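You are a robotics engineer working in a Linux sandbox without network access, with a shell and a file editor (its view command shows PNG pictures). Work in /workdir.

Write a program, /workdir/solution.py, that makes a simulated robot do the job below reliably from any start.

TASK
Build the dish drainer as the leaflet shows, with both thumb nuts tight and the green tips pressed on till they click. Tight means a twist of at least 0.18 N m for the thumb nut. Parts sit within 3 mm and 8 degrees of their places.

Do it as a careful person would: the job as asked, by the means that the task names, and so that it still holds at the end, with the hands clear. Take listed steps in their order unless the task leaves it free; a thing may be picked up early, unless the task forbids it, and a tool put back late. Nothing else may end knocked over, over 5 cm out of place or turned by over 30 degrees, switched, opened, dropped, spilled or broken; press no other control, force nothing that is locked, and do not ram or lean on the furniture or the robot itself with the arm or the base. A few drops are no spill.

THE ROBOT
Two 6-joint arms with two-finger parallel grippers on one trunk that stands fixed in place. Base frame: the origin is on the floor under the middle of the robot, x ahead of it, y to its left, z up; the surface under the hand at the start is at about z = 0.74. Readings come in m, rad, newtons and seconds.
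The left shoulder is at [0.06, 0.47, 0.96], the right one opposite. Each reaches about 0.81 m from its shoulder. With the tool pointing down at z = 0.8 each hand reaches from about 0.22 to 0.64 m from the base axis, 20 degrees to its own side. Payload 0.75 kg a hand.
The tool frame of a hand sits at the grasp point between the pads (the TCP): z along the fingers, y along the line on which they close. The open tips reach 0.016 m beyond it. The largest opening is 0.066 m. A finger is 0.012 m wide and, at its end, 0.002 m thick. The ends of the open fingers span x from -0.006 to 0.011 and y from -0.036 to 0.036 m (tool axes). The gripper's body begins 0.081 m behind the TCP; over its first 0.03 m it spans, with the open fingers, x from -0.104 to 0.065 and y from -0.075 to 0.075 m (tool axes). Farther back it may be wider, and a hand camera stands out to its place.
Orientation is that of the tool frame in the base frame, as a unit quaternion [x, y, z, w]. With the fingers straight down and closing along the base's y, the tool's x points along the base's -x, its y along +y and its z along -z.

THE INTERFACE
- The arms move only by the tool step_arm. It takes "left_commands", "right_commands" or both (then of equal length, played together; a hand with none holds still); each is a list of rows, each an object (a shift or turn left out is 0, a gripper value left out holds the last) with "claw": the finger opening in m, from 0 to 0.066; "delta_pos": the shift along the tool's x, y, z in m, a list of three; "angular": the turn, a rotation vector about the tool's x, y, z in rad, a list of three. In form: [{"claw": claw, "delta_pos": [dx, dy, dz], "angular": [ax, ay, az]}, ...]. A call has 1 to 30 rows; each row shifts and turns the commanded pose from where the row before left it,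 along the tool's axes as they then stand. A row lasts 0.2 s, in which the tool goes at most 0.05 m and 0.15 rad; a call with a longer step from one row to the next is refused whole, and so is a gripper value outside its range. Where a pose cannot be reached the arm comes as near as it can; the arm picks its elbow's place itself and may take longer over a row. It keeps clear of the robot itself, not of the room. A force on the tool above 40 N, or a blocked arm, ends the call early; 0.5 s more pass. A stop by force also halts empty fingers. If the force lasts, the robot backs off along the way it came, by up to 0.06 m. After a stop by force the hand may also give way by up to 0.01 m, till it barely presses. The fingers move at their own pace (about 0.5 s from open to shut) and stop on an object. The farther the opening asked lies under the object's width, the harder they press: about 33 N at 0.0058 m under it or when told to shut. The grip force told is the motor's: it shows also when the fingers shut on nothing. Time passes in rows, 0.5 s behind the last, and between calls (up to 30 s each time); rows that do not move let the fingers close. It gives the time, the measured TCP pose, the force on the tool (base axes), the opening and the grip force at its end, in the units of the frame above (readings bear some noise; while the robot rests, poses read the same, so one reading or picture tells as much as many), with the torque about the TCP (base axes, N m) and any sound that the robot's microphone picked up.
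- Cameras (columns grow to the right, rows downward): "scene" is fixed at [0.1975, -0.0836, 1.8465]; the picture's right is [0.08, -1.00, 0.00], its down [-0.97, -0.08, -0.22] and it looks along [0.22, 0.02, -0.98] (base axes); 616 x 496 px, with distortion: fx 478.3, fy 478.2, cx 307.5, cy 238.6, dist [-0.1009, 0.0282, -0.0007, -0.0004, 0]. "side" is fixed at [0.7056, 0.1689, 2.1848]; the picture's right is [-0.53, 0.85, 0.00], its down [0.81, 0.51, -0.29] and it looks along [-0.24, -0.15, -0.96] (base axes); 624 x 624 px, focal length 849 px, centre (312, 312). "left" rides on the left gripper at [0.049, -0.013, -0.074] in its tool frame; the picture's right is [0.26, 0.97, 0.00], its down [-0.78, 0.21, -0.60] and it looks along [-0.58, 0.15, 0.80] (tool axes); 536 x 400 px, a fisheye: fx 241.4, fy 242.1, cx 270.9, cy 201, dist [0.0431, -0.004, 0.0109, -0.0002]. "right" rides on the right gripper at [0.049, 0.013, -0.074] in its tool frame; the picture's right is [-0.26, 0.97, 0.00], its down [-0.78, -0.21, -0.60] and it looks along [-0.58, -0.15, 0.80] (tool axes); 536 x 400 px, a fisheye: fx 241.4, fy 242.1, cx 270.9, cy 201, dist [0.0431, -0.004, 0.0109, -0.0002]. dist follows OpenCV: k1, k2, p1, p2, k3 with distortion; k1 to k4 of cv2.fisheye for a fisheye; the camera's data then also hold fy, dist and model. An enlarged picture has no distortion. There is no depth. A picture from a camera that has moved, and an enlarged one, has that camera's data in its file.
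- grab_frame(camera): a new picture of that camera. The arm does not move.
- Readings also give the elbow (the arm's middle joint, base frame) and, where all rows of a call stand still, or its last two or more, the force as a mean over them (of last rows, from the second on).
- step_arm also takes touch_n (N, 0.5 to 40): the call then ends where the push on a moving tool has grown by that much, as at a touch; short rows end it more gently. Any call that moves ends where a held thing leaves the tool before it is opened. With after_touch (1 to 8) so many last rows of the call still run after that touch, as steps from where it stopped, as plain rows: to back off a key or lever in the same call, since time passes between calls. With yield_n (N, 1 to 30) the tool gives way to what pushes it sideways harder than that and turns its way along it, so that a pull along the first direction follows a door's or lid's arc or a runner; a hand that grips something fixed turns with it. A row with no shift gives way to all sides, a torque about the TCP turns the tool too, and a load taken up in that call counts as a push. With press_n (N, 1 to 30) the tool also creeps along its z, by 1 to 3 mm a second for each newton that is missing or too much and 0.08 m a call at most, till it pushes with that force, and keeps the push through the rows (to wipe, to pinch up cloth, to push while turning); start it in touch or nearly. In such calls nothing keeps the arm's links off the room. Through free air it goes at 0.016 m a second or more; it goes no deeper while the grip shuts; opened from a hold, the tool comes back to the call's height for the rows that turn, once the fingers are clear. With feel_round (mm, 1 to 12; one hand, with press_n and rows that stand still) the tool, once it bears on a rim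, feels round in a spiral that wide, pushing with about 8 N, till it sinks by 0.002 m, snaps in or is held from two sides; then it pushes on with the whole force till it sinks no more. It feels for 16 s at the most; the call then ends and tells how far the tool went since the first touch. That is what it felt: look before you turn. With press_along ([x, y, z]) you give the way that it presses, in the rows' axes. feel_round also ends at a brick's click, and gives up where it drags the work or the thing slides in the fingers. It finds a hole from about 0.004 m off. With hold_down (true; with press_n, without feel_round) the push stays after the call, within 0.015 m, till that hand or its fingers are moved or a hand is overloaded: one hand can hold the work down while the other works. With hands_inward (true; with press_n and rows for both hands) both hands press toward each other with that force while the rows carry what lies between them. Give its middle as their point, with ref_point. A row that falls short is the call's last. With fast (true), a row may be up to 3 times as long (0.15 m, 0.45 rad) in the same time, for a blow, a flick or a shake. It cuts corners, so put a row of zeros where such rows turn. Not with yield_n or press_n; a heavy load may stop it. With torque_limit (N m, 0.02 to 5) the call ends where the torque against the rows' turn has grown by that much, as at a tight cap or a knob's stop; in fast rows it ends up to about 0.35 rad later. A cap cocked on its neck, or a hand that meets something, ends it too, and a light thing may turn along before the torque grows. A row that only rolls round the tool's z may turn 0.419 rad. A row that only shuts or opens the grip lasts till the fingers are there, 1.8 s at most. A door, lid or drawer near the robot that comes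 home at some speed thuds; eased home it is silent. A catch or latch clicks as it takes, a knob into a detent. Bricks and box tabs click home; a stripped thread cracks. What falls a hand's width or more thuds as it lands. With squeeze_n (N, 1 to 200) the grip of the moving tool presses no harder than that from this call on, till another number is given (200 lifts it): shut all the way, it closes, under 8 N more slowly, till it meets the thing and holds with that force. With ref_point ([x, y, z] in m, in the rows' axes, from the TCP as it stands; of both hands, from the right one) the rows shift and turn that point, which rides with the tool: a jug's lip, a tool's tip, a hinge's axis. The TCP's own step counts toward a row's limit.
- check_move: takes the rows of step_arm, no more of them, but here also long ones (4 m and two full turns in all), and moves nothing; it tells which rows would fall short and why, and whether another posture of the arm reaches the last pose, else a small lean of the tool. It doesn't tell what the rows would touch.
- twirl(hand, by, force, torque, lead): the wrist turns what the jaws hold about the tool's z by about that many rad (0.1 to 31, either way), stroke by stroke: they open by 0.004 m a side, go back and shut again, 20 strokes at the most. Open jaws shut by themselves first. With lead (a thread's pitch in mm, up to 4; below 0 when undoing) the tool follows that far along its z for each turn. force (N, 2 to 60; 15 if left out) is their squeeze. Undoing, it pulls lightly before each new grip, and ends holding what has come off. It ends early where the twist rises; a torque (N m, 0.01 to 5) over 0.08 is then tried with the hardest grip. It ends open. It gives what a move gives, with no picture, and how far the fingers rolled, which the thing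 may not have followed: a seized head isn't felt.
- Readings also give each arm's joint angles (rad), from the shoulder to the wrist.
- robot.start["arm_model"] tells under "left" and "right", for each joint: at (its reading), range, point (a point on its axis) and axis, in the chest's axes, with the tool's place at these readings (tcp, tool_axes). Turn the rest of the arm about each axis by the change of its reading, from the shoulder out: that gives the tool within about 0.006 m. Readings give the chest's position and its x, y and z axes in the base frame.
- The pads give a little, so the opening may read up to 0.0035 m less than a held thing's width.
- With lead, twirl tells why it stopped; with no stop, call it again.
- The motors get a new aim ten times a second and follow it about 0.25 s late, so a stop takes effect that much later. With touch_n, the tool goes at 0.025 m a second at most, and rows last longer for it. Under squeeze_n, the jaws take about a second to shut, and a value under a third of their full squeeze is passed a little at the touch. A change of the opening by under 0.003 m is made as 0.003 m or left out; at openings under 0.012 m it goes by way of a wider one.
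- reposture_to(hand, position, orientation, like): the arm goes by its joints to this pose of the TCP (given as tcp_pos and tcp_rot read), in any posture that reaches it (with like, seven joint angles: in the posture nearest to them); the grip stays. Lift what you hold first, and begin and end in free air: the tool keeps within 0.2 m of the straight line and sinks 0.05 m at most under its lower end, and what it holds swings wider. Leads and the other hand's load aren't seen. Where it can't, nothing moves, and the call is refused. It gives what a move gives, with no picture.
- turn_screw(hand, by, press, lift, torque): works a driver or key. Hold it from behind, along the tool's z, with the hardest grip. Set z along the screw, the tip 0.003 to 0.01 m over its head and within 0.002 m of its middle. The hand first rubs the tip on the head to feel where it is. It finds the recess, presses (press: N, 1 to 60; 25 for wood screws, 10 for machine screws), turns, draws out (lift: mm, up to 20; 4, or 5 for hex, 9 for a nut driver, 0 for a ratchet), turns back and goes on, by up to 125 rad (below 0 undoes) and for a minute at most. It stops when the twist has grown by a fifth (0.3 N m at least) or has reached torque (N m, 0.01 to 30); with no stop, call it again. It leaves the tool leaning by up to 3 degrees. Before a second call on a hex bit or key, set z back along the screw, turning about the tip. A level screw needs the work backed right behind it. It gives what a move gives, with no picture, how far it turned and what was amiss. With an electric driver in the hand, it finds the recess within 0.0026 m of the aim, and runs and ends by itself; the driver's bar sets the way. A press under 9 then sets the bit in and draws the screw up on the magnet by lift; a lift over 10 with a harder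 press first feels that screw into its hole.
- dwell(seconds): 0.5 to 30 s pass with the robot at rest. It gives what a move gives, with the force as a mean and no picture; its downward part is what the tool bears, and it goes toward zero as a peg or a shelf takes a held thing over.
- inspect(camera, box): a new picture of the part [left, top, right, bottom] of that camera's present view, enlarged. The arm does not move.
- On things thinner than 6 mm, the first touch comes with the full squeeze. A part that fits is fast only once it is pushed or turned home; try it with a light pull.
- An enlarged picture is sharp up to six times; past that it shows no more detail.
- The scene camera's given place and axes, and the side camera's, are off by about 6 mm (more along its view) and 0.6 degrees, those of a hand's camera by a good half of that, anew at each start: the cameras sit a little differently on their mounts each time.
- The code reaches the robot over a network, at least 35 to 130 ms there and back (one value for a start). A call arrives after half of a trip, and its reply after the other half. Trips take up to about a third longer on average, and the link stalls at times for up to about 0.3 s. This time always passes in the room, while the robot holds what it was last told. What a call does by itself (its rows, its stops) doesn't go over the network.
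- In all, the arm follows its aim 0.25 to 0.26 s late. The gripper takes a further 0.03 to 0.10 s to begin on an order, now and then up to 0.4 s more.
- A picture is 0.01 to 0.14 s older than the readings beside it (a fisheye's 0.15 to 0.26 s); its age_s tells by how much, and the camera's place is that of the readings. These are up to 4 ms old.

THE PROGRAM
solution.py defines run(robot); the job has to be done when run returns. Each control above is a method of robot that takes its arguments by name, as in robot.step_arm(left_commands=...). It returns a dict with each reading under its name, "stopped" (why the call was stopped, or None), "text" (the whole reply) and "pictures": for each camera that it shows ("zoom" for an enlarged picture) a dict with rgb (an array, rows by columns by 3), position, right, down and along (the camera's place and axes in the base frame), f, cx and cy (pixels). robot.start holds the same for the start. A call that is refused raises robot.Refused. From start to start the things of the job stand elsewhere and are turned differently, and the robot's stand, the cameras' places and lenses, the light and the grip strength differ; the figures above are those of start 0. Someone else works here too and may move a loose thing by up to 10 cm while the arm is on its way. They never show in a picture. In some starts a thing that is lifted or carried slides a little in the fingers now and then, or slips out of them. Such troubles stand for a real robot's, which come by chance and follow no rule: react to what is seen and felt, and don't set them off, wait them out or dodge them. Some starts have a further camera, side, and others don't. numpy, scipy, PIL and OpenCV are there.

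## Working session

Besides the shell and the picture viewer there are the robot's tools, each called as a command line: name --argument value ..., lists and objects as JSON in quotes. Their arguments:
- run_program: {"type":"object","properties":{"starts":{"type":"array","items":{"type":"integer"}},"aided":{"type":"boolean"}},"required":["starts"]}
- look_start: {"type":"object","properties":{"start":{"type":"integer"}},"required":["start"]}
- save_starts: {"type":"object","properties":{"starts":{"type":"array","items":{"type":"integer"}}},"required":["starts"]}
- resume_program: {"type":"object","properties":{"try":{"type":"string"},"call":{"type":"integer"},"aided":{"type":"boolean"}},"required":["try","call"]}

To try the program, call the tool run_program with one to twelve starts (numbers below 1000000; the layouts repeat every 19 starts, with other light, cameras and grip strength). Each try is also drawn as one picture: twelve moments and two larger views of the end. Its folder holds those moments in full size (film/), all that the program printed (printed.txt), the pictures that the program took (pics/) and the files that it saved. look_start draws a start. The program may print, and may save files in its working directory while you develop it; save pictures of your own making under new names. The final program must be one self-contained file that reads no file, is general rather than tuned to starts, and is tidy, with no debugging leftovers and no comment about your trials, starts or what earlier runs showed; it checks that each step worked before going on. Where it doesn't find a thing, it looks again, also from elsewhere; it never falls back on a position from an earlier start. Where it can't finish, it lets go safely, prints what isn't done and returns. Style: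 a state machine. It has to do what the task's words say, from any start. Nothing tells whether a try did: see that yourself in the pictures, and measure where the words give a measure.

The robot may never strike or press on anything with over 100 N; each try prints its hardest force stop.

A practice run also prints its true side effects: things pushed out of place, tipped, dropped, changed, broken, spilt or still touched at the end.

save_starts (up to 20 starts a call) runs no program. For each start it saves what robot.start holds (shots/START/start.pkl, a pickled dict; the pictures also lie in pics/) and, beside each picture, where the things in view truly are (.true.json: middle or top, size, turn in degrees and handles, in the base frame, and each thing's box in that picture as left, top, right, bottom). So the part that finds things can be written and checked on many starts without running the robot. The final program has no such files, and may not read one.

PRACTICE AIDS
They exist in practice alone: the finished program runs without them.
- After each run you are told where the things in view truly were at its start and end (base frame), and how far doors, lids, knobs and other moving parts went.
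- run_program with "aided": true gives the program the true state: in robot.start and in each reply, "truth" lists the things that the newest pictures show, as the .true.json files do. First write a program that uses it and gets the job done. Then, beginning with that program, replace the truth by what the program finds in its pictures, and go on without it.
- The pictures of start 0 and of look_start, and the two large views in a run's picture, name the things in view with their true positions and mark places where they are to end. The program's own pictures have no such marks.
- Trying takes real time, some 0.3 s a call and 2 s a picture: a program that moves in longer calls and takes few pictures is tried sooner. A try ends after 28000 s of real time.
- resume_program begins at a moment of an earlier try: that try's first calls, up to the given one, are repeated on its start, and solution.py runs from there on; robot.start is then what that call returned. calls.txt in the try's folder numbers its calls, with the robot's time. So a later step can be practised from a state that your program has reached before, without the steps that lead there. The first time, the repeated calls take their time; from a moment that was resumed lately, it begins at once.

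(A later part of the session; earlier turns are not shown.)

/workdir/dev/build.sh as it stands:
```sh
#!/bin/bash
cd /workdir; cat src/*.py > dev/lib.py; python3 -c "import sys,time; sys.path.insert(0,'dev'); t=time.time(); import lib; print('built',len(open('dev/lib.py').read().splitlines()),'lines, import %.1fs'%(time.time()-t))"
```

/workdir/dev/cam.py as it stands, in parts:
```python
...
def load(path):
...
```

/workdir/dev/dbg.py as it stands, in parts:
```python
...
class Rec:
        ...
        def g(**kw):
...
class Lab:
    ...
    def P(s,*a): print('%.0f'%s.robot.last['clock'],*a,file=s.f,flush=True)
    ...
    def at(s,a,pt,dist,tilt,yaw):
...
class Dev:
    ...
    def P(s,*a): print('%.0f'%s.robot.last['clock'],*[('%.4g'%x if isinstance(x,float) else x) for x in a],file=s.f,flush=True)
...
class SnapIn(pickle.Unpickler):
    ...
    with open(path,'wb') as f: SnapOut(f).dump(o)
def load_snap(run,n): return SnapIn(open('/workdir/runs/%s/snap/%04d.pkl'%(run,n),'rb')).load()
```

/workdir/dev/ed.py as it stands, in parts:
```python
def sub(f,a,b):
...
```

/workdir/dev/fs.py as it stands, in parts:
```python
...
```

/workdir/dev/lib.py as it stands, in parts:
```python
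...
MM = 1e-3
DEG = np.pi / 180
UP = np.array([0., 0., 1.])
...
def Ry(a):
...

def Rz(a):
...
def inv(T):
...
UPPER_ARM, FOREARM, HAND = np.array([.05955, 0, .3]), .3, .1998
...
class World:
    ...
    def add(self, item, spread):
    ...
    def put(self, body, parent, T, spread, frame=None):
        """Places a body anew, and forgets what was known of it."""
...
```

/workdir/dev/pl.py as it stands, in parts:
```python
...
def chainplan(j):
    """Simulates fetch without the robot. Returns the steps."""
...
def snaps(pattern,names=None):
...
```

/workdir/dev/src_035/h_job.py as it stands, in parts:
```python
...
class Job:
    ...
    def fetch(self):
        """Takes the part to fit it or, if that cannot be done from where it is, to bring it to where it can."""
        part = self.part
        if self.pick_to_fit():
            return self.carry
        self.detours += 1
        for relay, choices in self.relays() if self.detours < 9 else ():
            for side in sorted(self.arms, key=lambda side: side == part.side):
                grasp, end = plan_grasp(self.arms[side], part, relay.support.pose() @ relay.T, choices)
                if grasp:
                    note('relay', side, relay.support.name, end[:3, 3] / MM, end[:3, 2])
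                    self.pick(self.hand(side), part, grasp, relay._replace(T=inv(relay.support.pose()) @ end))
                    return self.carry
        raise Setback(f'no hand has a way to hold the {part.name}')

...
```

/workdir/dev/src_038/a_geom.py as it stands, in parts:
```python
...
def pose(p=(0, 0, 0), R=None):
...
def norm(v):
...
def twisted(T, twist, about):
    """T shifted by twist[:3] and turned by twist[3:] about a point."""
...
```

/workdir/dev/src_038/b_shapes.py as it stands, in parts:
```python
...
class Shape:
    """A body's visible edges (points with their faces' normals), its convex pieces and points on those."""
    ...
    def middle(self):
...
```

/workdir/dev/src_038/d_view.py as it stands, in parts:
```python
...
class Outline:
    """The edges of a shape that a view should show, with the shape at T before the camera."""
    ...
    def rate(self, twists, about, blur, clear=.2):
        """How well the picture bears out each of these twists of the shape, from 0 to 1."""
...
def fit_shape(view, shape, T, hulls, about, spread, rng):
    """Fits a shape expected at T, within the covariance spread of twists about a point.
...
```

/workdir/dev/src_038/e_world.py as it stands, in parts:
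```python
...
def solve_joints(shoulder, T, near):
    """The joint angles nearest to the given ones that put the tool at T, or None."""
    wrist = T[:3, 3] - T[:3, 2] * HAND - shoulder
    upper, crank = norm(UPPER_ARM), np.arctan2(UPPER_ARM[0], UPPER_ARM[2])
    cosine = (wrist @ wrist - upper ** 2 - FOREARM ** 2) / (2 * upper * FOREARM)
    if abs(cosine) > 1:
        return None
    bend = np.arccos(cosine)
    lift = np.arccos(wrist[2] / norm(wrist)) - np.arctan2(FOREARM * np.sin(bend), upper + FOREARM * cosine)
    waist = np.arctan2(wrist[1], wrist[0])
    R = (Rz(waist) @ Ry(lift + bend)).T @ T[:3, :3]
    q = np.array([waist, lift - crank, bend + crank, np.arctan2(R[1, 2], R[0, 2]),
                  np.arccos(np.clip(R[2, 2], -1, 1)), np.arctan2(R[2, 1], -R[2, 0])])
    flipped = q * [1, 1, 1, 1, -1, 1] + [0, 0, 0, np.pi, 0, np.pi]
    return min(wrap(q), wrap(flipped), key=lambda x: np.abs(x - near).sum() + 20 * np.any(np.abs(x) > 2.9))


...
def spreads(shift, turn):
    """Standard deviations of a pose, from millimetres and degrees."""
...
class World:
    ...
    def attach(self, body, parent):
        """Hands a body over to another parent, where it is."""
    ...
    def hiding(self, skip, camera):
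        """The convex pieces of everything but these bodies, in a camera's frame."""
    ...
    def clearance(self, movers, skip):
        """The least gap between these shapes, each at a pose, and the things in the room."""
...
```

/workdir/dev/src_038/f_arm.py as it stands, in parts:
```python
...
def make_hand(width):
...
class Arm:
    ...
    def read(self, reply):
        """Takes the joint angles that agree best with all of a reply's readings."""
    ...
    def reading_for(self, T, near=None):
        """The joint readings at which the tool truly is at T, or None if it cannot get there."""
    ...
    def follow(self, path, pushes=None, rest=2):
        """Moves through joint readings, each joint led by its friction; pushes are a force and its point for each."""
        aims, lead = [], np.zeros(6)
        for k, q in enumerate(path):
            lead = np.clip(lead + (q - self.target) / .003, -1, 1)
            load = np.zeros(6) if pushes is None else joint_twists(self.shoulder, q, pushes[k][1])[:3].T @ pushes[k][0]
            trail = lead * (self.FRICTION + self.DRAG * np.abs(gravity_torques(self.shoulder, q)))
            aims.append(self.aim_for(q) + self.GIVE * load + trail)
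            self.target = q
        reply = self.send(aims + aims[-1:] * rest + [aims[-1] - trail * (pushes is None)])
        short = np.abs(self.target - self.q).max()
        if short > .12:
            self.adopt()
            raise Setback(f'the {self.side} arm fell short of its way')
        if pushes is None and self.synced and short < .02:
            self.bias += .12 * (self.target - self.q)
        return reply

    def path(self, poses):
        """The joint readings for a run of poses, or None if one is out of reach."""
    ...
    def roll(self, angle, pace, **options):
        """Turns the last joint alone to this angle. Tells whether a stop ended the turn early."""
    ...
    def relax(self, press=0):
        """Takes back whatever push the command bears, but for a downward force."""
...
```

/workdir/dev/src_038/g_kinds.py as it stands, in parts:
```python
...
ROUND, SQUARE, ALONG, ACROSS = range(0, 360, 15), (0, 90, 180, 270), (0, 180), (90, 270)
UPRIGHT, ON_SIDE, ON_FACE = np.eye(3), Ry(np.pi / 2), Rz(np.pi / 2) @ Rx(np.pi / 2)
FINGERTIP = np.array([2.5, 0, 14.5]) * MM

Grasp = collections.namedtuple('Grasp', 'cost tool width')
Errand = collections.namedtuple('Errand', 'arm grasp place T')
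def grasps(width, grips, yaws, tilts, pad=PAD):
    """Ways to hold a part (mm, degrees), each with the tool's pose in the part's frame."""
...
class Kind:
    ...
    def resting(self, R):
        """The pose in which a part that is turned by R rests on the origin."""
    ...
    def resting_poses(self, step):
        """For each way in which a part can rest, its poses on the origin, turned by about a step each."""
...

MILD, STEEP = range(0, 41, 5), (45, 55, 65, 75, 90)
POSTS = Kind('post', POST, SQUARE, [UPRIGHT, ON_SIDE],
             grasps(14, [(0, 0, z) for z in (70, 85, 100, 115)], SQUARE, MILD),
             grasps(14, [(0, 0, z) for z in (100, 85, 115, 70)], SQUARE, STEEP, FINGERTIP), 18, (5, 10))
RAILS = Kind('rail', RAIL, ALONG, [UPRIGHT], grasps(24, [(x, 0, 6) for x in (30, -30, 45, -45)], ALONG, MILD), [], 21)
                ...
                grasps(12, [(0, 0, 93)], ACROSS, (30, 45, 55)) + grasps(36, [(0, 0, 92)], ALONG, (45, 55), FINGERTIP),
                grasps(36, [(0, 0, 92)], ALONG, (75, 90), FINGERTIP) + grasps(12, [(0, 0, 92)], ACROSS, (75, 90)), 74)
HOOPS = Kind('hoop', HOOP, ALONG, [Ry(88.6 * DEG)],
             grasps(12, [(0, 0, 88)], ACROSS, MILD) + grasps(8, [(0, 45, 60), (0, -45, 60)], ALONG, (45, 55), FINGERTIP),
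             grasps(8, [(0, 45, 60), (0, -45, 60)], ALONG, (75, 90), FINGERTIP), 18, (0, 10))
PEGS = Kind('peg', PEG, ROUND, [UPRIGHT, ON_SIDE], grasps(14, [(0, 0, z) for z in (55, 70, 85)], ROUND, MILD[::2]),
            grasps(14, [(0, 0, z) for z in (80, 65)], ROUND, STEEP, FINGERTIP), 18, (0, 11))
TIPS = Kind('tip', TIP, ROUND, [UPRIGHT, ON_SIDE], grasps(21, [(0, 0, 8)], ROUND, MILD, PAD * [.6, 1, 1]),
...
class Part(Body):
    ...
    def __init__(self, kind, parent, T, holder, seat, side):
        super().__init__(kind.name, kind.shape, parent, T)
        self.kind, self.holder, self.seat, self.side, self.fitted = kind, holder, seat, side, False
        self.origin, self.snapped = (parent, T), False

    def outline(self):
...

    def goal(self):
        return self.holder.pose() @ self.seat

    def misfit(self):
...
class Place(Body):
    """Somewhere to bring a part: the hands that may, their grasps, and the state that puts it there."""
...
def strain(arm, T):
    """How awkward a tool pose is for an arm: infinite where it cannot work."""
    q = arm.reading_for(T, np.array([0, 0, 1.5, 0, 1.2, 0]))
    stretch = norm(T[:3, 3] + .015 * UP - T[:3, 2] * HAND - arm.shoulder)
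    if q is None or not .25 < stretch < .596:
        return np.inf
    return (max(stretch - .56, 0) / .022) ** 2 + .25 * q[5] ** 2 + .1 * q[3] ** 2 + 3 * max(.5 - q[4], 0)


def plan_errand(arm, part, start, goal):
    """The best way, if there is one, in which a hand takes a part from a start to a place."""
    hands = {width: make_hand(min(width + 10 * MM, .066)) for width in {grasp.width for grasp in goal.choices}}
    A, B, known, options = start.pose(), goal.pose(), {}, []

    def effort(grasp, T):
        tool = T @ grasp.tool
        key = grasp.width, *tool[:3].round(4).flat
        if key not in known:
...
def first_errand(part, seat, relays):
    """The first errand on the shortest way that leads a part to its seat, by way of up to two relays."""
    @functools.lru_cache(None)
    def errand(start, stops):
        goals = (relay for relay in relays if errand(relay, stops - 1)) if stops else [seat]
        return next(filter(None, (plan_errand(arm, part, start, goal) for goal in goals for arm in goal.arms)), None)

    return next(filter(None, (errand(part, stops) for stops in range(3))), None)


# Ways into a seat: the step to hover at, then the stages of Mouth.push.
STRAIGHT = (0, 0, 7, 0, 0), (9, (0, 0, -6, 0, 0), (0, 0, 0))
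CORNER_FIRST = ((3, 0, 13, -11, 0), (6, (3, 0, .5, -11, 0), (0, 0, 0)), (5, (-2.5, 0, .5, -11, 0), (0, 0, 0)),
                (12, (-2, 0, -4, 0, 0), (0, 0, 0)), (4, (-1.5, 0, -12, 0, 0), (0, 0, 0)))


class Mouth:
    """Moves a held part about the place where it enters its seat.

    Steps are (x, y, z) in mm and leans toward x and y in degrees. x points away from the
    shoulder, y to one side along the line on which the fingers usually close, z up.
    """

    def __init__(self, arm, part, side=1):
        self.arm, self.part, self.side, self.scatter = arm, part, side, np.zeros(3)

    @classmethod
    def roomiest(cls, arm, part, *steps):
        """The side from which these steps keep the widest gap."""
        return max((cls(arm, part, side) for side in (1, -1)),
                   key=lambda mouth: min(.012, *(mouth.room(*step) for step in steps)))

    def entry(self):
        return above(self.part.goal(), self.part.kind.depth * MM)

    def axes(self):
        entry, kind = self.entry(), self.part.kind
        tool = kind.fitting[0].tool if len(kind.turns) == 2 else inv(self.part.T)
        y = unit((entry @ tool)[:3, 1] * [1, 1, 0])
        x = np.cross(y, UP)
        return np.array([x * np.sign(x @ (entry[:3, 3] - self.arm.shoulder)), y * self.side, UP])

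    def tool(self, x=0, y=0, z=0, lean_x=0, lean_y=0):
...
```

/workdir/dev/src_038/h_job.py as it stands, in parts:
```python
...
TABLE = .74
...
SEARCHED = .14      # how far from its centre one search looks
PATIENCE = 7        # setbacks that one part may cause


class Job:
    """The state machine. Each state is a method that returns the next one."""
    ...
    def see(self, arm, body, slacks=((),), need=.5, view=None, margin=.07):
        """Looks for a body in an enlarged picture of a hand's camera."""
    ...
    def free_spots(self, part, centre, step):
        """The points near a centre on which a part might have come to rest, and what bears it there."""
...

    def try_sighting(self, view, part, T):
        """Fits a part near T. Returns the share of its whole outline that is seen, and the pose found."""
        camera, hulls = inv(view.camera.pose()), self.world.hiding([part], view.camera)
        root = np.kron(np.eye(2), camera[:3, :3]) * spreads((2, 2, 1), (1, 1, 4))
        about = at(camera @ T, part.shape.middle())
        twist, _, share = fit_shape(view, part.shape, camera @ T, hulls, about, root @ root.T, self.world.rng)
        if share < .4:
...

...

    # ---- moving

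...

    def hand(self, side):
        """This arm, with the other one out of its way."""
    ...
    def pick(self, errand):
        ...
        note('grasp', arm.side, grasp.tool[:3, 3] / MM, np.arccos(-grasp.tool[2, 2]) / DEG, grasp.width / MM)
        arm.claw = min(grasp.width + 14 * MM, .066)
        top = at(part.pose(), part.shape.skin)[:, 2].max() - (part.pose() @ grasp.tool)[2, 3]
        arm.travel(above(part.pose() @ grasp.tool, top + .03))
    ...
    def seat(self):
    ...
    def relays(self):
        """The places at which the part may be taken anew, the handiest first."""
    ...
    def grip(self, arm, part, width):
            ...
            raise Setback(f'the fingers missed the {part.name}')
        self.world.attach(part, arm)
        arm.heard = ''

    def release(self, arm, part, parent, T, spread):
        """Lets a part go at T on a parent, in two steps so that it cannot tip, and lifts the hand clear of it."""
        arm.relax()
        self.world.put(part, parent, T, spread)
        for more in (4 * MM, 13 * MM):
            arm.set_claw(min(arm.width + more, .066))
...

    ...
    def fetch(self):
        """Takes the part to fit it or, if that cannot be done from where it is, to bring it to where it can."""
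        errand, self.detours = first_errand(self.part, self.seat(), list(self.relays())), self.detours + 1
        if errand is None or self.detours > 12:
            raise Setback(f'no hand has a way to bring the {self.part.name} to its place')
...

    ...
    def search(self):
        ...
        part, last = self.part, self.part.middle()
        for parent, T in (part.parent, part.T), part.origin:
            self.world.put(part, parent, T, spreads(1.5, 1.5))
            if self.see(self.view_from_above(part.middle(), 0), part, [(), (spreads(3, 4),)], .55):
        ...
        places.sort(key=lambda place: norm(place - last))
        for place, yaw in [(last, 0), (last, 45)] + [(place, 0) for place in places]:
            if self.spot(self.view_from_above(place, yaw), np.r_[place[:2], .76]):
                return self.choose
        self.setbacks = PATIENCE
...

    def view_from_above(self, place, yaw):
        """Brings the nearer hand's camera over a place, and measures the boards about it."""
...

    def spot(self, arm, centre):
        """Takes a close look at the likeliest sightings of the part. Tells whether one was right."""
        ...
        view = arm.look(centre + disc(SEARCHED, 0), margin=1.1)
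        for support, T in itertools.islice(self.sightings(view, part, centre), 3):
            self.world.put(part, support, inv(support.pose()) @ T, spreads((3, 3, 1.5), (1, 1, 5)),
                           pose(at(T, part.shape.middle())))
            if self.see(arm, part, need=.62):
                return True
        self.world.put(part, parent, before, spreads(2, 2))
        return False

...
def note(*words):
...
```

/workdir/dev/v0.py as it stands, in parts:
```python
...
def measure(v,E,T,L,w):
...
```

```bash
cd /workdir; ls runs/038_start1/pics | sed -n '9,24p' | tr '\n' ' '; cat runs/038_start1/pics/$(ls runs/038_start1/pics | grep zoom.json | head -1); cat > dev/nw.py <<'E'
from dbg import *
import re
for s in (1,2,4,6,7,8,11,12,13,15,16,17):
    run='038_start%d'%s; L=open('/workdir/runs/%s/out.txt'%run).read().splitlines(); seen=set()
    for i,l in enumerate(L):
        if 'no hand has a way' in l:
            c=[x for x in L[:i] if '== call' in x][-1].split(); n=int(c[3])
            if c[5] in seen: continue
            seen.add(c[5]); j,st=load_snap(run,n); p=j.part; P=p.pose()
            out=[]
            for a in j.arms.values():
                reach=[g for g in p.kind.moving if strain(a,P@g.tool)<np.inf]
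                hands={g.width:make_hand(min(g.width+.01,.066)) for g in reach}
                cl=[g for g in reach if at(P@g.tool,hands[g.width].skin)[:,2].min()>at(P,p.shape.skin)[:,2].min()-MM]
                gaps=[j.world.clearance([(hands[g.width],P@g.tool)],[*j.world.arms,p,p.parent]) for g in cl]
                out.append('%s reach %d clear %d gap %.1f'%(a.side,len(reach),len(cl),max(gaps+[-.099])*1e3))
            print(run,n,p.name,p.parent.name,(p.middle()*1e3).round(),P[:3,2],P[:3,0],out)
E
cd dev; timeout 250 python3 nw.py
```

```text
005_left.json 005_left.png 007_left.json 007_left.png 010_left.json 010_left.png 012_left.json 012_left.png 015_left.json 015_left.png 019_right.json 019_right.png 021_right.json 021_right.png 024_right.json 024_right.png {"position": [0.422, -0.3499, 0.9971], "right": [0.2675, 0.9634, 0.0171], "down": [0.7542, -0.2204, 0.6185], "along": [0.5997, -0.1526, -0.7856], "f": 1030.2, "cx": 282.3, "cy": 689.9, "age_s": 0.192}038_start1 321 divider base [296. -89. 769.] [-1.   -0.02  0.05] [-0.05 -0.04 -1.  ] ['left reach 9 clear 4 gap -10.7', 'right reach 9 clear 4 gap -10.7']
038_start1 647 peg base [443.  87. 771.] [ 0.2   0.98 -0.02] [-0.   -0.01 -1.  ] ['left reach 274 clear 24 gap -4.4', 'right reach 0 clear 0 gap -99.0']
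038_start4 432 divider table [581. -86. 742.] [ 0.25 -0.97  0.05] [ 0.   -0.05 -1.  ] ['left reach 0 clear 0 gap -99.0', 'right reach 2 clear 0 gap -99.0']
038_start6 784 peg tray [ 565. -332.  802.] [-0.    0.01  1.  ] [ 0.07 -1.    0.01] ['left reach 0 clear 0 gap -99.0', 'right reach 433 clear 433 gap 46.9']
038_start7 719 tip table [ 440. -305.  751.] [-0.79 -0.62  0.  ] [-0.  0. -1.] ['left reach 0 clear 0 gap -99.0', 'right reach 182 clear 13 gap -2.4']
038_start8 411 hoop tray [405. 243. 793.] [ 0. -0.  1.] [-0.03 -1.    0.  ] ['left reach 31 clear 29 gap 7.2', 'right reach 0 clear 0 gap -99.0']
038_start15 535 peg base [ 555. -202.  770.] [-0.05  1.    0.01] [-0.  0. -1.] ['left reach 0 clear 0 gap -99.0', 'right reach 46 clear 9 gap -10.5']
038_start16 177 post tray [ 472. -216.  763.] [ 0.03 -0.99 -0.1 ] [-0.03  0.1  -0.99] ['left reach 0 clear 0 gap -99.0', 'right reach 104 clear 16 gap -0.5']
038_start17 259 divider base [ 341. -130.  769.] [ 0.1  -0.99  0.05] [ 0.01 -0.05 -1.  ] ['left reach 0 clear 0 gap -99.0', 'right reach 9 clear 4 gap -4.2']
038_start17 707 peg table [ 343. -255.  799.] [-0.01 -0.01  1.  ] [0.7  0.72 0.01] ['left reach 0 clear 0 gap -99.0', 'right reach 471 clear 471 gap 39.5']
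```

```bash
cd /workdir; cat dev/ed.py; cat dev/pl.py; grep -n "rests\|resting" src/*.py | cut -c1-170; (cd dev; timeout 400 python3 pl.py '035_start4*' > /tmp/pl_before.txt; tail -5 /tmp/pl_before.txt | cut -c1-250)
```

```text
def sub(f,a,b):
    f='/workdir/src/'+{'A':'f_arm','K':'g_kinds','J':'h_job','V':'d_view','W':'e_world','P':'c_parts','S':'b_shapes','G':'a_geom'}[f]+'.py'
    s=open(f).read(); assert s.count(a)==1,(f,a,s.count(a)); open(f,'w').write(s.replace(a,b))
import sys; sys.path.insert(0,'/workdir/dev')
from dbg import *
import glob,collections,time
def chainplan(j):
    """Simulates fetch without the robot. Returns the steps."""
    p=j.part; out=[]
    for k in range(5):
        e=first_errand(p,j.seat(),list(j.relays()))
        if not e: return out+['none'],False
        t=round(np.arccos(-e.grasp.tool[2,2])/DEG)
        if e.place.choices is p.kind.fitting: return out+['fit%d'%t],True
        out.append('%s%d>%s%s'%(e.arm.side[0],t,e.place.parent.name[:2],'^' if e.T[2,2]>.9 else '_'))
        p.parent,p.T=e.place.parent,e.T
    return out+['loop'],False
def snaps(pattern,names=None):
    for f in sorted(glob.glob('/workdir/runs/%s/out.txt'%pattern)):
        run=f.split('/')[-2]
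        for a in [l.split() for l in open(f) if '== call' in l]:
            if a[4]=='fetch' and (names is None or a[5] in names): yield run,int(a[3])
lib.Relay=collections.namedtuple('Relay','support T handed'); Relay=lib.Relay
if __name__=='__main__':
    S=collections.defaultdict(collections.Counter); TT=collections.defaultdict(list)
    for run,n in snaps(sys.argv[1]):
        j,_=load_snap(run,n); p=j.part; t=time.time(); k=j.parts.index(p); par=p.parent.name
        steps,ok=chainplan(j); S[(p.name,par)][' '.join(steps)]+=1; TT[(p.name,par)].append(time.time()-t)
    for k in sorted(S): print(k,dict(S[k]),'%.1fs'%max(TT[k]))
src/g_kinds.py:29:    def __init__(self, name, shape, yaws, rests, fitting, moving, depth, lean=(0, 0)):
src/g_kinds.py:30:        self.name, self.shape, self.rests, self.depth, self.lean = name, shape, rests, depth, lean
src/g_kinds.py:35:    def resting(self, R):
src/g_kinds.py:36:        """The pose in which a part that is turned by R rests on the origin."""
src/g_kinds.py:40:    def resting_poses(self, step):
src/g_kinds.py:42:        for R in self.rests:
src/g_kinds.py:43:            T = self.resting(R)
src/h_job.py:55:    def see_resting(self, arm, part):
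src/h_job.py:105:        for poses in part.kind.resting_poses(step):
src/h_job.py:133:        """Takes the part up from where it rests, or from the other hand. Returns the state that goes on with it."""
src/h_job.py:140:        if not self.see_resting(arm, part):
src/h_job.py:181:        for rest in kind.rests[:2]:
src/h_job.py:183:                T = spot @ pose(R=Rz(yaw * DEG)) @ kind.resting(rest)
('post', 'tray') {'r0>ba^ fit0': 10, 'fit0': 8, 'fit5': 2} 0.5s
('rail', 'tray') {'fit15': 3, 'fit20': 5, 'fit10': 1, 'fit5': 1} 0.0s
('thumb nut', 'base') {'fit0': 10} 0.8s
('thumb nut', 'tray') {'r0>ba^ fit0': 10, 'fit0': 10, 'none': 1, 'r90>ba_ r45>ba^ fit0': 2} 35.5s
('tip', 'tray') {'fit0': 27, 'fit5': 2} 0.3s
```

```bash
cd /workdir; cat /tmp/pl_before.txt | cut -c1-200; cat > /tmp/e1.py <<'E'
import sys; sys.path.insert(0,'/workdir/dev')
from ed import sub
# --- arms: resync
sub('A','''        if pushes is None and self.synced and short < .02:
''','''        self.synced &= pushes is not None or short < .03
        if pushes is None and self.synced and short < .02:
''')
sub('J','''            arm.relax()
            if arm.claw == 0 and not''','''            arm.relax()
            arm.synced = False
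            if arm.claw == 0 and not''')
# --- strain
sub('K','''    stretch = norm(T[:3, 3] + .015 * UP - T[:3, 2] * HAND - arm.shoulder)
    if q is None or not .25 < stretch < .596:
''','''    wrist = T[:3, 3] - T[:3, 2] * HAND
    stretch = norm(wrist + .015 * UP - arm.shoulder)
    if q is None or q[4] < .4 or wrist[0] < TRUNK or not .25 < stretch < .596:
''')
sub('K','''FINGERTIP = np.array([2.5, 0, 14.5]) * MM
''','''PROPPED = [Ry(angle * DEG) for angle in (0, 22, 45, 70, 110)]   # on an edge, on a neighbour or half in a hole
FINGERTIP = np.array([2.5, 0, 14.5]) * MM
TRUNK = .16   # how far forward a wrist keeps clear of the robot itself
''')
# --- search
sub('K','''    def resting_poses(self, step):
        """For each way in which a part can rest, its poses on the origin, turned by about a step each."""
        for R in self.rests:
            T = self.resting(R)
            period = 2 * np.pi / (len(self.turns) if abs(R[2, 2]) > .9 else 1)
            yaws = np.arange(0, period, 2.5 * step / np.ptp(at(T, self.shape.skin)[:, :2], axis=0).max())
            yield [pose(R=Rz(yaw)) @ T for yaw in yaws]
''','''    def resting_poses(self, R, step):
        """All poses in which it rests so, turned about the vertical by about a step each."""
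        T = self.resting(R)
        period = 2 * np.pi / (len(self.turns) if R[2, 2] > .999 else 1)
        yaws = np.arange(0, period, 2.5 * step / np.ptp(at(T, self.shape.skin)[:, :2], axis=0).max())
        return [pose(R=Rz(yaw)) @ T for yaw in yaws]
''')
sub('K','''        self.origin, self.snapped = (parent, T), False
''','''        self.origin, self.snapped, self.spotted, self.misses = (parent, T), False, False, []
''')
s=open('/workdir/src/h_job.py').read()
a=s.index('    def try_sighting('); b=s.index('    # ---- moving')
s=s[:a]+'''    def try_sighting(self, view, part, T, doubt):
        """Fits a part near T. Returns the share of its whole outline that is seen, and the pose found."""
        camera, hulls = inv(view.camera.pose()), self.world.hiding([part], view.camera)
        root = np.kron(np.eye(2), camera[:3, :3]) * doubt
        about = at(camera @ T, part.shape.middle())
        twist, _, share = fit_shape(view, part.shape, camera @ T, hulls, about, root @ root.T, self.world.rng)
        if share < .4:
            return 0, T
        T = twisted(camera @ T, twist, about)
        seen, whole = (Outline(view, part.shape, T, hiding).weight.sum() for hiding in (hulls, []))
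        T = inv(camera) @ T
        filled = part.shape + Shape(skin=part.shape.middle()[None])
        room = self.world.clearance([(filled, T)], [part, self.table, self.base, *self.trays.values()])
        sunk = TABLE - at(T, part.shape.skin)[:, 2].min()
        return share * seen / whole * (room > -3 * MM and sunk < 8 * MM), T

    def sightings(self, view, part, centre, propped, step=4 * MM):
        """Where a part may lie near a centre, judged by this view; the likeliest first."""
        spots, supports = self.free_spots(part, centre, step)
        camera, found = inv(view.camera.pose()), []
        twists = np.pad((spots - centre) @ camera[:3, :3].T, ((0, 0), (0, 3)))
        ways = [(R, 30, spreads((2, 2, 1), (1, 1, 4)), 0) for R in part.kind.rests]
        ways += [(R, 6, spreads((4, 4, 10), (8, 8, 5)), .1) for R in PROPPED if propped]
        for R, count, doubt, handicap in ways:
            poses = part.kind.resting_poses(R, step)
            scores = np.array([Outline(view, part.shape, camera @ pose(centre) @ T, []).rate(
                twists, np.zeros(3), view.focal[0] / 200, clear=.08) for T in poses])
            for _ in range(count):
                best, k = np.unravel_index(scores.argmax(), scores.shape)
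                scores[:, norm(spots - spots[k]) < 9 * MM] = 0
                for end_for_end in (0, np.pi):
                    share, T = self.try_sighting(view, part, pose(spots[k], Rz(end_for_end)) @ poses[best], doubt)
                    if share:
                        found.append(Sighting(share - handicap, supports[k], T, doubt))
                    else:
                        break
        found = sorted((sighting for sighting in found if sighting.share > .45), key=lambda sighting: -sighting.share)
        while found:
            note('sighting', found[0].share, (found[0].T[:3, 3] / MM).round(), found[0].T[:3, 2], found[0].doubt[2])
            yield found[0]
            found = [other for other in found if norm(at(other.T - found[0].T, part.shape.middle())) > 8 * MM]

'''+s[b:]
open('/workdir/src/h_job.py','w').write(s)
sub('J','''PATIENCE = 7        # setbacks that one part may cause
''','''PATIENCE = 7        # setbacks that one part may cause

Sighting = collections.namedtuple('Sighting', 'share support T doubt')
''')
sub('J','''        for parent, T in (part.parent, part.T), part.origin:
''','''        for parent, T in [part.origin] if part.spotted else [(part.parent, part.T), part.origin]:
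''')
sub('J','''        for place, yaw in [(last, 0), (last, 45)] + [(place, 0) for place in places]:
            if self.spot(self.view_from_above(place, yaw), np.r_[place[:2], .76]):
''','''        nearby = [(last, yaw) for yaw in np.roll([0, 45, 80], 1 - self.setbacks)]
        for place, yaw in nearby + [(place, 0) for place in places]:
            if self.spot(self.view_from_above(place, yaw), np.r_[place[:2], .76], propped=place is last):
''')
sub('J','''    def spot(self, arm, centre):''','''    def spot(self, arm, centre, propped):''')
sub('J','''        for support, T in itertools.islice(self.sightings(view, part, centre), 3):
            self.world.put(part, support, inv(support.pose()) @ T, spreads((3, 3, 1.5), (1, 1, 5)),
                           pose(at(T, part.shape.middle())))
            if self.see(arm, part, need=.62):
                return True
''','''        for _, support, T, doubt in itertools.islice(self.sightings(view, part, centre, propped), 3):
            self.world.put(part, support, inv(support.pose()) @ T, .5 * doubt + spreads((2, 2, 1), (.5, .5, 3)),
                           pose(at(T, part.shape.middle())))
            if self.see(arm, part, need=.62):
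                part.spotted = True
                return True
''')
sub('J','''        self.world.attach(part, arm)
        arm.heard = \'\'
''','''        self.world.attach(part, arm)
        arm.heard, part.spotted, part.misses = '', False, []
''')
sub('J','''        arm.claw = min(grasp.width + 14 * MM, .066)
''','''        part.misses.append(grasp)
        arm.claw = min(grasp.width + 14 * MM, .066)
''')
# --- planning
s=open('/workdir/src/g_kinds.py').read()
a=s.index('def plan_errand('); b=s.index('# Ways into a seat')
s=s[:a]+'''@functools.lru_cache(None)
def open_hand(width):
    return make_hand(min(width + 10 * MM, .066))


def once_per_pose(measure):
    """Remembers a measure of a hand about a part; many grasps and turns lead to the same pose of the tool."""
    known = {}

    def recall(grasp, T, *more):
        key = grasp.width, *(T @ grasp.tool)[:3].round(4).flat, *more
        if key not in known:
            known[key] = measure(open_hand(grasp.width), T @ grasp.tool, T, *more)
        return known[key]
    return recall


def plan_errand(arm, part, start, goal):
    """The best way, if there is one, in which a hand takes a part from a start to a place."""
    @once_per_pose
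    def effort(hand, tool, T):
        clear = at(tool, hand.skin)[:, 2].min() > at(T, part.shape.skin)[:, 2].min() - MM
        return strain(arm, tool) if clear else np.inf

    @once_per_pose
    def room(hand, tool, _, support):
        return arm.world.clearance([(hand, tool)], [*arm.world.arms, part, support])

    A, B, options = start.pose(), goal.pose(), []
    for grasp in goal.choices:
        cost = grasp.cost + effort(grasp, A) + (part.wariness(grasp) if start is part else 0)
        if cost < np.inf:
            options += [(cost + effort(grasp, B @ turn), grasp, turn) for turn in part.kind.turns]
    least, best = np.inf, None
    for cost, grasp, turn in sorted(options, key=lambda option: option[0]):
        if cost >= least:
            break
        gap_kept = room(grasp, A, start.parent)
        if gap_kept > 0:
            gap_kept = min(gap_kept, room(grasp, B @ turn, goal.parent))
        cost += max(8 - gap_kept / MM, 0) / 2
        if gap_kept > 0 and cost < least:
            least, best = cost, Errand(arm, grasp, goal, goal.T @ turn)
    return best


def first_errand(arms, part, seat, relays):
    """The first errand on the shortest way that leads a part to its seat, by way of up to two relays."""
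    @functools.lru_cache(None)
    def errand(start, stops):
        goals = (relay for relay in relays if errand(relay, stops - 1)) if stops else [seat]
        return next(filter(None, (plan_errand(arm, part, start, goal) for goal in goals for arm in goal.arms)), None)

    where_it_is = Place(part.parent, part.T, arms, part.kind.moving, None)
    if any(plan_errand(arm, part, part, where_it_is) for arm in arms):
        return next(filter(None, (errand(part, stops) for stops in range(3))), None)


'''+s[b:]
open('/workdir/src/g_kinds.py','w').write(s)
sub('K','''    def goal(self):
        return self.holder.pose() @ self.seat
''','''    def wariness(self, grasp):
        """What counts against a grasp, once others like it have failed more than once."""
        likes = [np.exp(-(norm((grasp.tool - miss.tool)[:3, :3].ravel()) / .5) ** 2) for miss in self.misses]
        return 4 * max(sum(likes) - 1, 0)

    def goal(self):
        return self.holder.pose() @ self.seat
''')
sub('J','''        errand, self.detours = first_errand(self.part, self.seat(), list(self.relays())), self.detours + 1
''','''        self.detours += 1
        errand = first_errand(self.world.arms, self.part, self.seat(), list(self.relays()))
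''')
sub('K','''MILD, STEEP = range(0, 41, 5), (45, 55, 65, 75, 90)
''','''MILD, STEEP, OVER = range(0, 41, 5), (45, 55, 65, 75, 90), (45, 55, 65, 75, 90, 105, 125)
''')
sub('K','''grasps(14, [(0, 0, z) for z in (100, 85, 115, 70)], SQUARE, STEEP, FINGERTIP), 18''','''grasps(14, [(0, 0, z) for z in (100, 85, 115, 70, 50, 25)], SQUARE, OVER, FINGERTIP), 18''')
sub('K','''grasps(14, [(0, 0, z) for z in (80, 65)], ROUND, STEEP, FINGERTIP), 18''','''grasps(14, [(0, 0, z) for z in (80, 65, 93, 45, 20)], ROUND, OVER, FINGERTIP), 18''')
sub('K','''                grasps(36, [(0, 0, 92)], ALONG, (75, 90), FINGERTIP) + grasps(12, [(0, 0, 92)], ACROSS, (75, 90)), 74)
''','''                grasps(36, [(0, 0, 92)], ALONG, OVER[3:], FINGERTIP) + grasps(12, [(0, 0, 92)], ACROSS, (75, 90))
                + grasps(48.6, [(0, 0, z) for z in (70, 45, 20)], ALONG, OVER[2:], FINGERTIP + MM * UP), 74)
''')
sub('K','''grasps(8, [(0, 45, 60), (0, -45, 60)], ALONG, (75, 90), FINGERTIP), 18''','''grasps(8, [(0, y, z) for z in (60, 30) for y in (45, -45)], ALONG, OVER[3:], FINGERTIP), 18''')
E
python3 /tmp/e1.py && sed -i 's/first_errand(p,/first_errand(j.world.arms,p,/' dev/pl.py dev/fs.py && python3 - <<'E'
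s=open('/workdir/dev/dbg.py').read()
s=s.replace("def load_snap(run,n): return SnapIn(open('/workdir/runs/%s/snap/%04d.pkl'%(run,n),'rb')).load()","""def load_snap(run,n):
    j,st=SnapIn(open('/workdir/runs/%s/snap/%04d.pkl'%(run,n),'rb')).load()
    for p in j.parts: vars(p).setdefault('misses',[]); vars(p).setdefault('spotted',False)
    return j,st""")
open('/workdir/dev/dbg.py','w').write(s)
E
dev/build.sh; cd dev; timeout 400 python3 pl.py '035_start4*' | cut -c1-200
```

```text
('cup', 'base') {'fit5': 9} 0.1s
('cup', 'tray') {'l0>ba^ fit5': 11} 0.3s
('divider', 'tray') {'l62>ta^ fit30': 9} 0.5s
('hoop', 'base') {'fit0': 2, 'fit5': 1} 0.2s
('hoop', 'tray') {'fit0': 35, 'fit55': 1, 'l75>ba_ fit55': 14, 'fit25': 1, 'fit5': 2, 'fit20': 1} 0.5s
('peg', 'tray') {'fit0': 28} 0.3s
('post', 'base') {'fit0': 10} 0.2s
('post', 'tray') {'r0>ba^ fit0': 10, 'fit0': 8, 'fit5': 2} 0.5s
('rail', 'tray') {'fit15': 3, 'fit20': 5, 'fit10': 1, 'fit5': 1} 0.0s
('thumb nut', 'base') {'fit0': 10} 0.8s
('thumb nut', 'tray') {'r0>ba^ fit0': 10, 'fit0': 10, 'none': 1, 'r90>ba_ r45>ba^ fit0': 2} 35.5s
('tip', 'tray') {'fit0': 27, 'fit5': 2} 0.3s
built 1806 lines, import 0.5s
('cup', 'base') {'fit5': 9} 0.2s
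('cup', 'tray') {'l0>ba^ fit5': 11} 0.4s
('divider', 'tray') {'l55>ba_ fit55': 1, 'l45>ba_ fit45': 5, 'l90>ba_ fit45': 1, 'l45>ba_ fit55': 2} 0.7s
('hoop', 'base') {'fit0': 2, 'fit5': 1} 0.2s
('hoop', 'tray') {'fit0': 35, 'fit55': 1, 'l75>ba_ fit55': 14, 'fit25': 1, 'fit5': 2, 'fit20': 1} 0.4s
('peg', 'tray') {'fit0': 28} 0.7s
('post', 'base') {'fit0': 10} 0.3s
('post', 'tray') {'r0>ba^ fit0': 10, 'fit0': 8, 'fit5': 2} 0.6s
('rail', 'tray') {'fit15': 1, 'fit20': 1, 'r0>ba^ fit20': 2, 'fit10': 5, 'fit5': 1} 0.1s
('thumb nut', 'base') {'fit0': 10} 0.2s
('thumb nut', 'tray') {'r0>ba^ fit0': 10, 'fit0': 10, 'none': 1, 'r90>ba_ r55>ba^ fit0': 2} 2.8s
('tip', 'tray') {'fit0': 27, 'fit5': 2} 0.4s
```

```bash
cd /workdir/dev; cat > pw.py <<'E'
from pl import *
lib.TRUNK=0
for run,n in snaps('035_start4*',('rail','divider')):
    j,_=load_snap(run,n); p=j.part
    e=first_errand(j.world.arms,p,j.seat(),list(j.relays()))
    if not e: continue
    out=[]
    for T in (p.pose()@e.grasp.tool, e.place.parent.pose()@e.T@e.grasp.tool):
        q=e.arm.reading_for(T,np.array([0,0,1.5,0,1.2,0])); out.append('%s q0 %.2f q4 %.2f'%((T[:3,3]-T[:3,2]*HAND).round(3),q[0],q[4]))
    print(run,p.name,e.arm.side,e.place.state.__name__,*out)
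E
timeout 300 python3 pw.py
```

```text
035_start40 rail right lower_in [ 0.52 -0.41  0.98] q0 0.14 q4 1.17 [ 0.42 -0.05  1.08] q0 0.86 q4 1.20
035_start40 divider left set_down [0.52 0.41 0.99] q0 -0.15 q4 1.07 [0.11 0.04 0.94] q0 -1.48 q4 0.82
035_start41 rail right lower_in [ 0.5  -0.42  0.97] q0 0.08 q4 1.21 [ 0.44 -0.06  1.08] q0 0.80 q4 1.17
035_start41 divider left set_down [0.36 0.27 0.99] q0 -0.59 q4 0.40 [0.13 0.02 0.93] q0 -1.40 q4 0.84
035_start42 rail right set_down [ 0.45 -0.41  0.98] q0 0.14 q4 0.76 [0.31 0.03 0.98] q0 1.10 q4 1.23
035_start42 divider left set_down [0.52 0.48 0.84] q0 0.03 q4 1.57 [ 0.3  -0.04  1.  ] q0 -1.11 q4 1.28
035_start43 rail right lower_in [ 0.36 -0.42  0.98] q0 0.11 q4 0.49 [ 0.45 -0.04  1.09] q0 0.79 q4 1.46
035_start43 divider left set_down [0.36 0.27 0.99] q0 -0.63 q4 0.41 [0.15 0.04 0.93] q0 -1.41 q4 0.74
035_start44 rail right lower_in [ 0.42 -0.52  0.98] q0 -0.12 q4 0.52 [ 0.45 -0.07  1.09] q0 0.80 q4 1.32
035_start44 divider left set_down [0.42 0.17 0.99] q0 -0.67 q4 0.61 [ 0.13 -0.    0.93] q0 -1.39 q4 1.01
035_start45 rail right lower_in [ 0.43 -0.52  0.98] q0 -0.14 q4 0.67 [ 0.43 -0.07  1.09] q0 0.82 q4 1.38
035_start45 divider left set_down [0.41 0.17 0.99] q0 -0.71 q4 0.57 [0.12 0.01 0.93] q0 -1.43 q4 0.95
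035_start46 rail right lower_in [ 0.4  -0.45  0.98] q0 0.07 q4 0.47 [ 0.44 -0.04  1.09] q0 0.85 q4 1.39
035_start46 divider left set_down [0.4  0.22 0.99] q0 -0.65 q4 0.43 [0.13 0.   0.93] q0 -1.45 q4 0.93
035_start47 rail right set_down [ 0.38 -0.42  0.98] q0 0.15 q4 0.65 [ 0.33 -0.03  0.98] q0 1.03 q4 1.09
035_start48 rail right lower_in [ 0.36 -0.48  0.98] q0 -0.02 q4 0.45 [ 0.44 -0.05  1.09] q0 0.84 q4 1.39
035_start48 divider left set_down [0.38 0.22 0.99] q0 -0.63 q4 0.57 [0.13 0.01 0.93] q0 -1.40 q4 0.94
035_start49 rail right lower_in [ 0.38 -0.47  0.98] q0 -0.02 q4 0.45 [ 0.45 -0.05  1.09] q0 0.81 q4 1.39
035_start49 divider left set_down [0.41 0.23 0.99] q0 -0.57 q4 0.43 [0.14 0.03 0.93] q0 -1.36 q4 0.85
```

```bash
cd /workdir; python3 - <<'E'
import sys; sys.path.insert(0,'/workdir/dev')
from ed import sub
sub('K','q[4] < .4 or','abs(q[4]) < STRAIGHT_WRIST or')
sub('K','''TRUNK = .16   # how far forward a wrist keeps clear of the robot itself
''','''TRUNK = .16            # how far forward a wrist keeps clear of the robot itself
STRAIGHT_WRIST = .2    # a wrist that is bent less than this may flip over
''')
E
dev/build.sh; cd dev; sed -i 's/lib.TRUNK=0/lib.TRUNK=0; lib.STRAIGHT_WRIST=0/' pw.py; timeout 300 python3 pw.py
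```

```text
built 1807 lines, import 0.5s
035_start40 rail right lower_in [ 0.33 -0.41  0.98] q0 0.23 q4 0.27 [ 0.42 -0.05  1.08] q0 0.86 q4 1.20
035_start40 divider left hand_over [0.52 0.45 0.9 ] q0 -0.07 q4 1.21 [0.31 0.2  0.99] q0 -0.86 q4 -0.67
035_start41 rail right lower_in [ 0.3  -0.41  0.97] q0 0.21 q4 0.18 [ 0.44 -0.06  1.08] q0 0.80 q4 1.17
035_start41 divider left hand_over [0.51 0.45 0.9 ] q0 -0.03 q4 1.17 [0.31 0.2  0.99] q0 -0.82 q4 -0.67
035_start42 rail right lower_in [ 0.32 -0.42  0.97] q0 0.19 q4 0.14 [ 0.43 -0.06  1.08] q0 0.83 q4 1.15
035_start42 divider left hand_over [0.52 0.45 0.9 ] q0 -0.02 q4 1.18 [0.31 0.2  0.99] q0 -0.82 q4 -0.67
035_start43 rail right lower_in [ 0.34 -0.42  0.97] q0 0.12 q4 0.25 [ 0.44 -0.07  1.08] q0 0.77 q4 1.20
035_start43 divider left hand_over [0.51 0.46 0.9 ] q0 -0.06 q4 1.17 [0.31 0.2  0.99] q0 -0.87 q4 -0.66
035_start44 rail right lower_in [ 0.42 -0.52  0.98] q0 -0.12 q4 0.52 [ 0.45 -0.07  1.09] q0 0.80 q4 1.32
035_start44 divider left hand_over [0.56 0.36 0.9 ] q0 -0.19 q4 1.11 [0.31 0.2  0.99] q0 -0.81 q4 -0.63
035_start45 rail right lower_in [ 0.43 -0.52  0.98] q0 -0.14 q4 0.67 [ 0.43 -0.07  1.09] q0 0.82 q4 1.38
035_start45 divider left hand_over [0.56 0.35 0.9 ] q0 -0.23 q4 1.12 [0.31 0.2  0.99] q0 -0.83 q4 -0.65
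035_start46 rail right lower_in [ 0.38 -0.45  0.97] q0 0.07 q4 0.23 [ 0.44 -0.07  1.08] q0 0.83 q4 1.17
035_start46 divider left hand_over [0.55 0.41 0.9 ] q0 -0.15 q4 1.12 [0.31 0.2  0.99] q0 -0.85 q4 -0.69
035_start47 rail right lower_in [ 0.31 -0.42  0.98] q0 0.18 q4 0.25 [ 0.45 -0.07  1.08] q0 0.80 q4 1.23
035_start48 rail right lower_in [ 0.36 -0.48  0.98] q0 -0.02 q4 0.34 [ 0.44 -0.06  1.08] q0 0.83 q4 1.30
035_start48 divider left hand_over [0.51 0.42 0.9 ] q0 -0.08 q4 1.08 [0.31 0.2  0.99] q0 -0.81 q4 -0.65
035_start49 rail right lower_in [ 0.35 -0.47  0.97] q0 -0.01 q4 0.21 [ 0.44 -0.07  1.08] q0 0.79 q4 1.15
035_start49 divider left hand_over [0.57 0.4  0.9 ] q0 -0.10 q4 1.26 [0.31 0.2  0.99] q0 -0.80 q4 -0.63
```

```bash
cd /workdir/dev; sed -i "s/out.append('%s q0 %.2f q4 %.2f'%((T\[:3,3\]-T\[:3,2\]\*HAND).round(3),q\[0\],q\[4\]))/out.append('q3 %.2f q4 %.2f'%(q[3],q[4]))/; s/('rail','divider')/('rail',)/; s/035_start4\*/03[345]_start*/" pw.py; timeout 300 python3 pw.py | cut -d' ' -f1,4-8 | paste - - -
```

```text
033_start19 lower_in q3 -0.16 q4 0.20	033_start20 lower_in q3 -0.39 q4 0.13	033_start21 lower_in q3 -0.23 q4 0.27
033_start22 lower_in q3 -0.26 q4 0.26	033_start26 lower_in q3 0.03 q4 0.66	033_start27 lower_in q3 -0.14 q4 0.23
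033_start29 lower_in q3 0.03 q4 0.20	033_start30 lower_in q3 -0.09 q4 0.21	033_start31 lower_in q3 -0.23 q4 0.21
033_start33 lower_in q3 -0.18 q4 0.35	033_start36 lower_in q3 0.18 q4 0.25	033_start37 lower_in q3 -0.02 q4 0.34
034_start23 lower_in q3 -0.39 q4 0.14	034_start24 lower_in q3 -0.18 q4 0.25	034_start25 lower_in q3 0.04 q4 0.52
034_start27 lower_in q3 -0.14 q4 0.23	034_start28 lower_in q3 -0.50 q4 0.15	034_start29 lower_in q3 0.04 q4 0.20
034_start32 lower_in q3 -0.39 q4 0.27	034_start33 lower_in q3 -0.18 q4 0.35	034_start34 lower_in q3 0.06 q4 0.23
034_start35 lower_in q3 -0.23 q4 0.24	034_start38 lower_in q3 -0.16 q4 0.20	034_start39 lower_in q3 -0.39 q4 0.13
035_start40 lower_in q3 -0.23 q4 0.27	035_start41 lower_in q3 -0.64 q4 0.18	035_start42 lower_in q3 -0.39 q4 0.14
035_start43 lower_in q3 -0.19 q4 0.25	035_start44 lower_in q3 0.05 q4 0.52	035_start45 lower_in q3 0.03 q4 0.67
035_start46 lower_in q3 -0.14 q4 0.23	035_start47 lower_in q3 -0.22 q4 0.25	035_start48 lower_in q3 -0.01 q4 0.34
035_start49 lower_in q3 -0.09 q4 0.21	035_start50 lower_in q3 -0.22 q4 0.21	035_start51 lower_in q3 -0.39 q4 0.27
```

```bash
cd /workdir; python3 - <<'E'
import sys; sys.path.insert(0,'/workdir/dev')
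from ed import sub
sub('K','''    if q is None or abs(q[4]) < STRAIGHT_WRIST or wrist[0] < TRUNK or not .25 < stretch < .596:
        return np.inf
''','''    if q is None or wrist[0] < TRUNK or not .25 < stretch < .596:
        return np.inf
    if abs(q[4]) < .3 and abs(q[3]) > .7:  # a straight wrist on a rolled forearm may flip over
        return np.inf
''')
sub('K','''TRUNK = .16            # how far forward a wrist keeps clear of the robot itself
STRAIGHT_WRIST = .2    # a wrist that is bent less than this may flip over
''','''TRUNK = .16  # how far forward a wrist keeps clear of the robot itself
''')
E
dev/build.sh; cd dev; timeout 400 python3 pl.py '035_start4*' | cut -c1-200 | diff - /tmp/pl_before.txt | grep '^<'; cat > pl3.py <<'E'
from pl import *
for run,n in (('038_start1',321),('038_start1',309),('038_start1',647),('038_start4',432),('038_start7',719),('038_start15',535),('038_start16',177),('038_start17',259),('038_start6',368),('038_start16',300)):
    j,_=load_snap(run,n); t=time.time(); print(run,n,j.part.name,chainplan(j),'%.0fs'%(time.time()-t),flush=True)
E
timeout 400 python3 pl3.py
```

```text
built 1808 lines, import 0.5s
< ('cup', 'base') {'fit5': 9} 0.2s
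< ('cup', 'tray') {'l0>ba^ fit5': 11} 0.4s
< ('hoop', 'tray') {'fit0': 35, 'fit55': 1, 'l75>ba_ fit55': 14, 'fit25': 1, 'fit5': 2, 'fit20': 1} 0.4s
< ('peg', 'tray') {'fit0': 28} 0.7s
< ('post', 'tray') {'r0>ba^ fit0': 10, 'fit0': 8, 'fit5': 2} 0.6s
< ('rail', 'tray') {'fit15': 3, 'fit20': 5, 'fit10': 1, 'fit5': 1} 0.1s
< ('thumb nut', 'base') {'fit0': 10} 0.2s
< ('thumb nut', 'tray') {'r0>ba^ fit0': 10, 'fit0': 10, 'none': 1, 'r90>ba_ r45>ba^ fit0': 2} 3.0s
< ('tip', 'tray') {'fit0': 27, 'fit5': 2} 0.4s
038_start1 321 divider (['l75>ba_', 'fit45'], True) 1s
038_start1 309 divider (['l65>ba_', 'fit45'], True) 1s
038_start1 647 peg (['l55>ba^', 'fit0'], True) 1s
038_start4 432 divider (['none'], False) 0s
038_start7 719 tip (['none'], False) 0s
038_start15 535 peg (['r125>ba_', 'l55>ba^', 'fit10'], True) 10s
038_start16 177 post (['r90>ba_', 'l65>ba^', 'fit0'], True) 4s
038_start17 259 divider (['l105>ba_', 'fit45'], True) 1s
038_start6 368 divider (['l125>ba_', 'fit45'], True) 1s
038_start16 300 divider (['l65>ba_', 'fit45'], True) 1s
```

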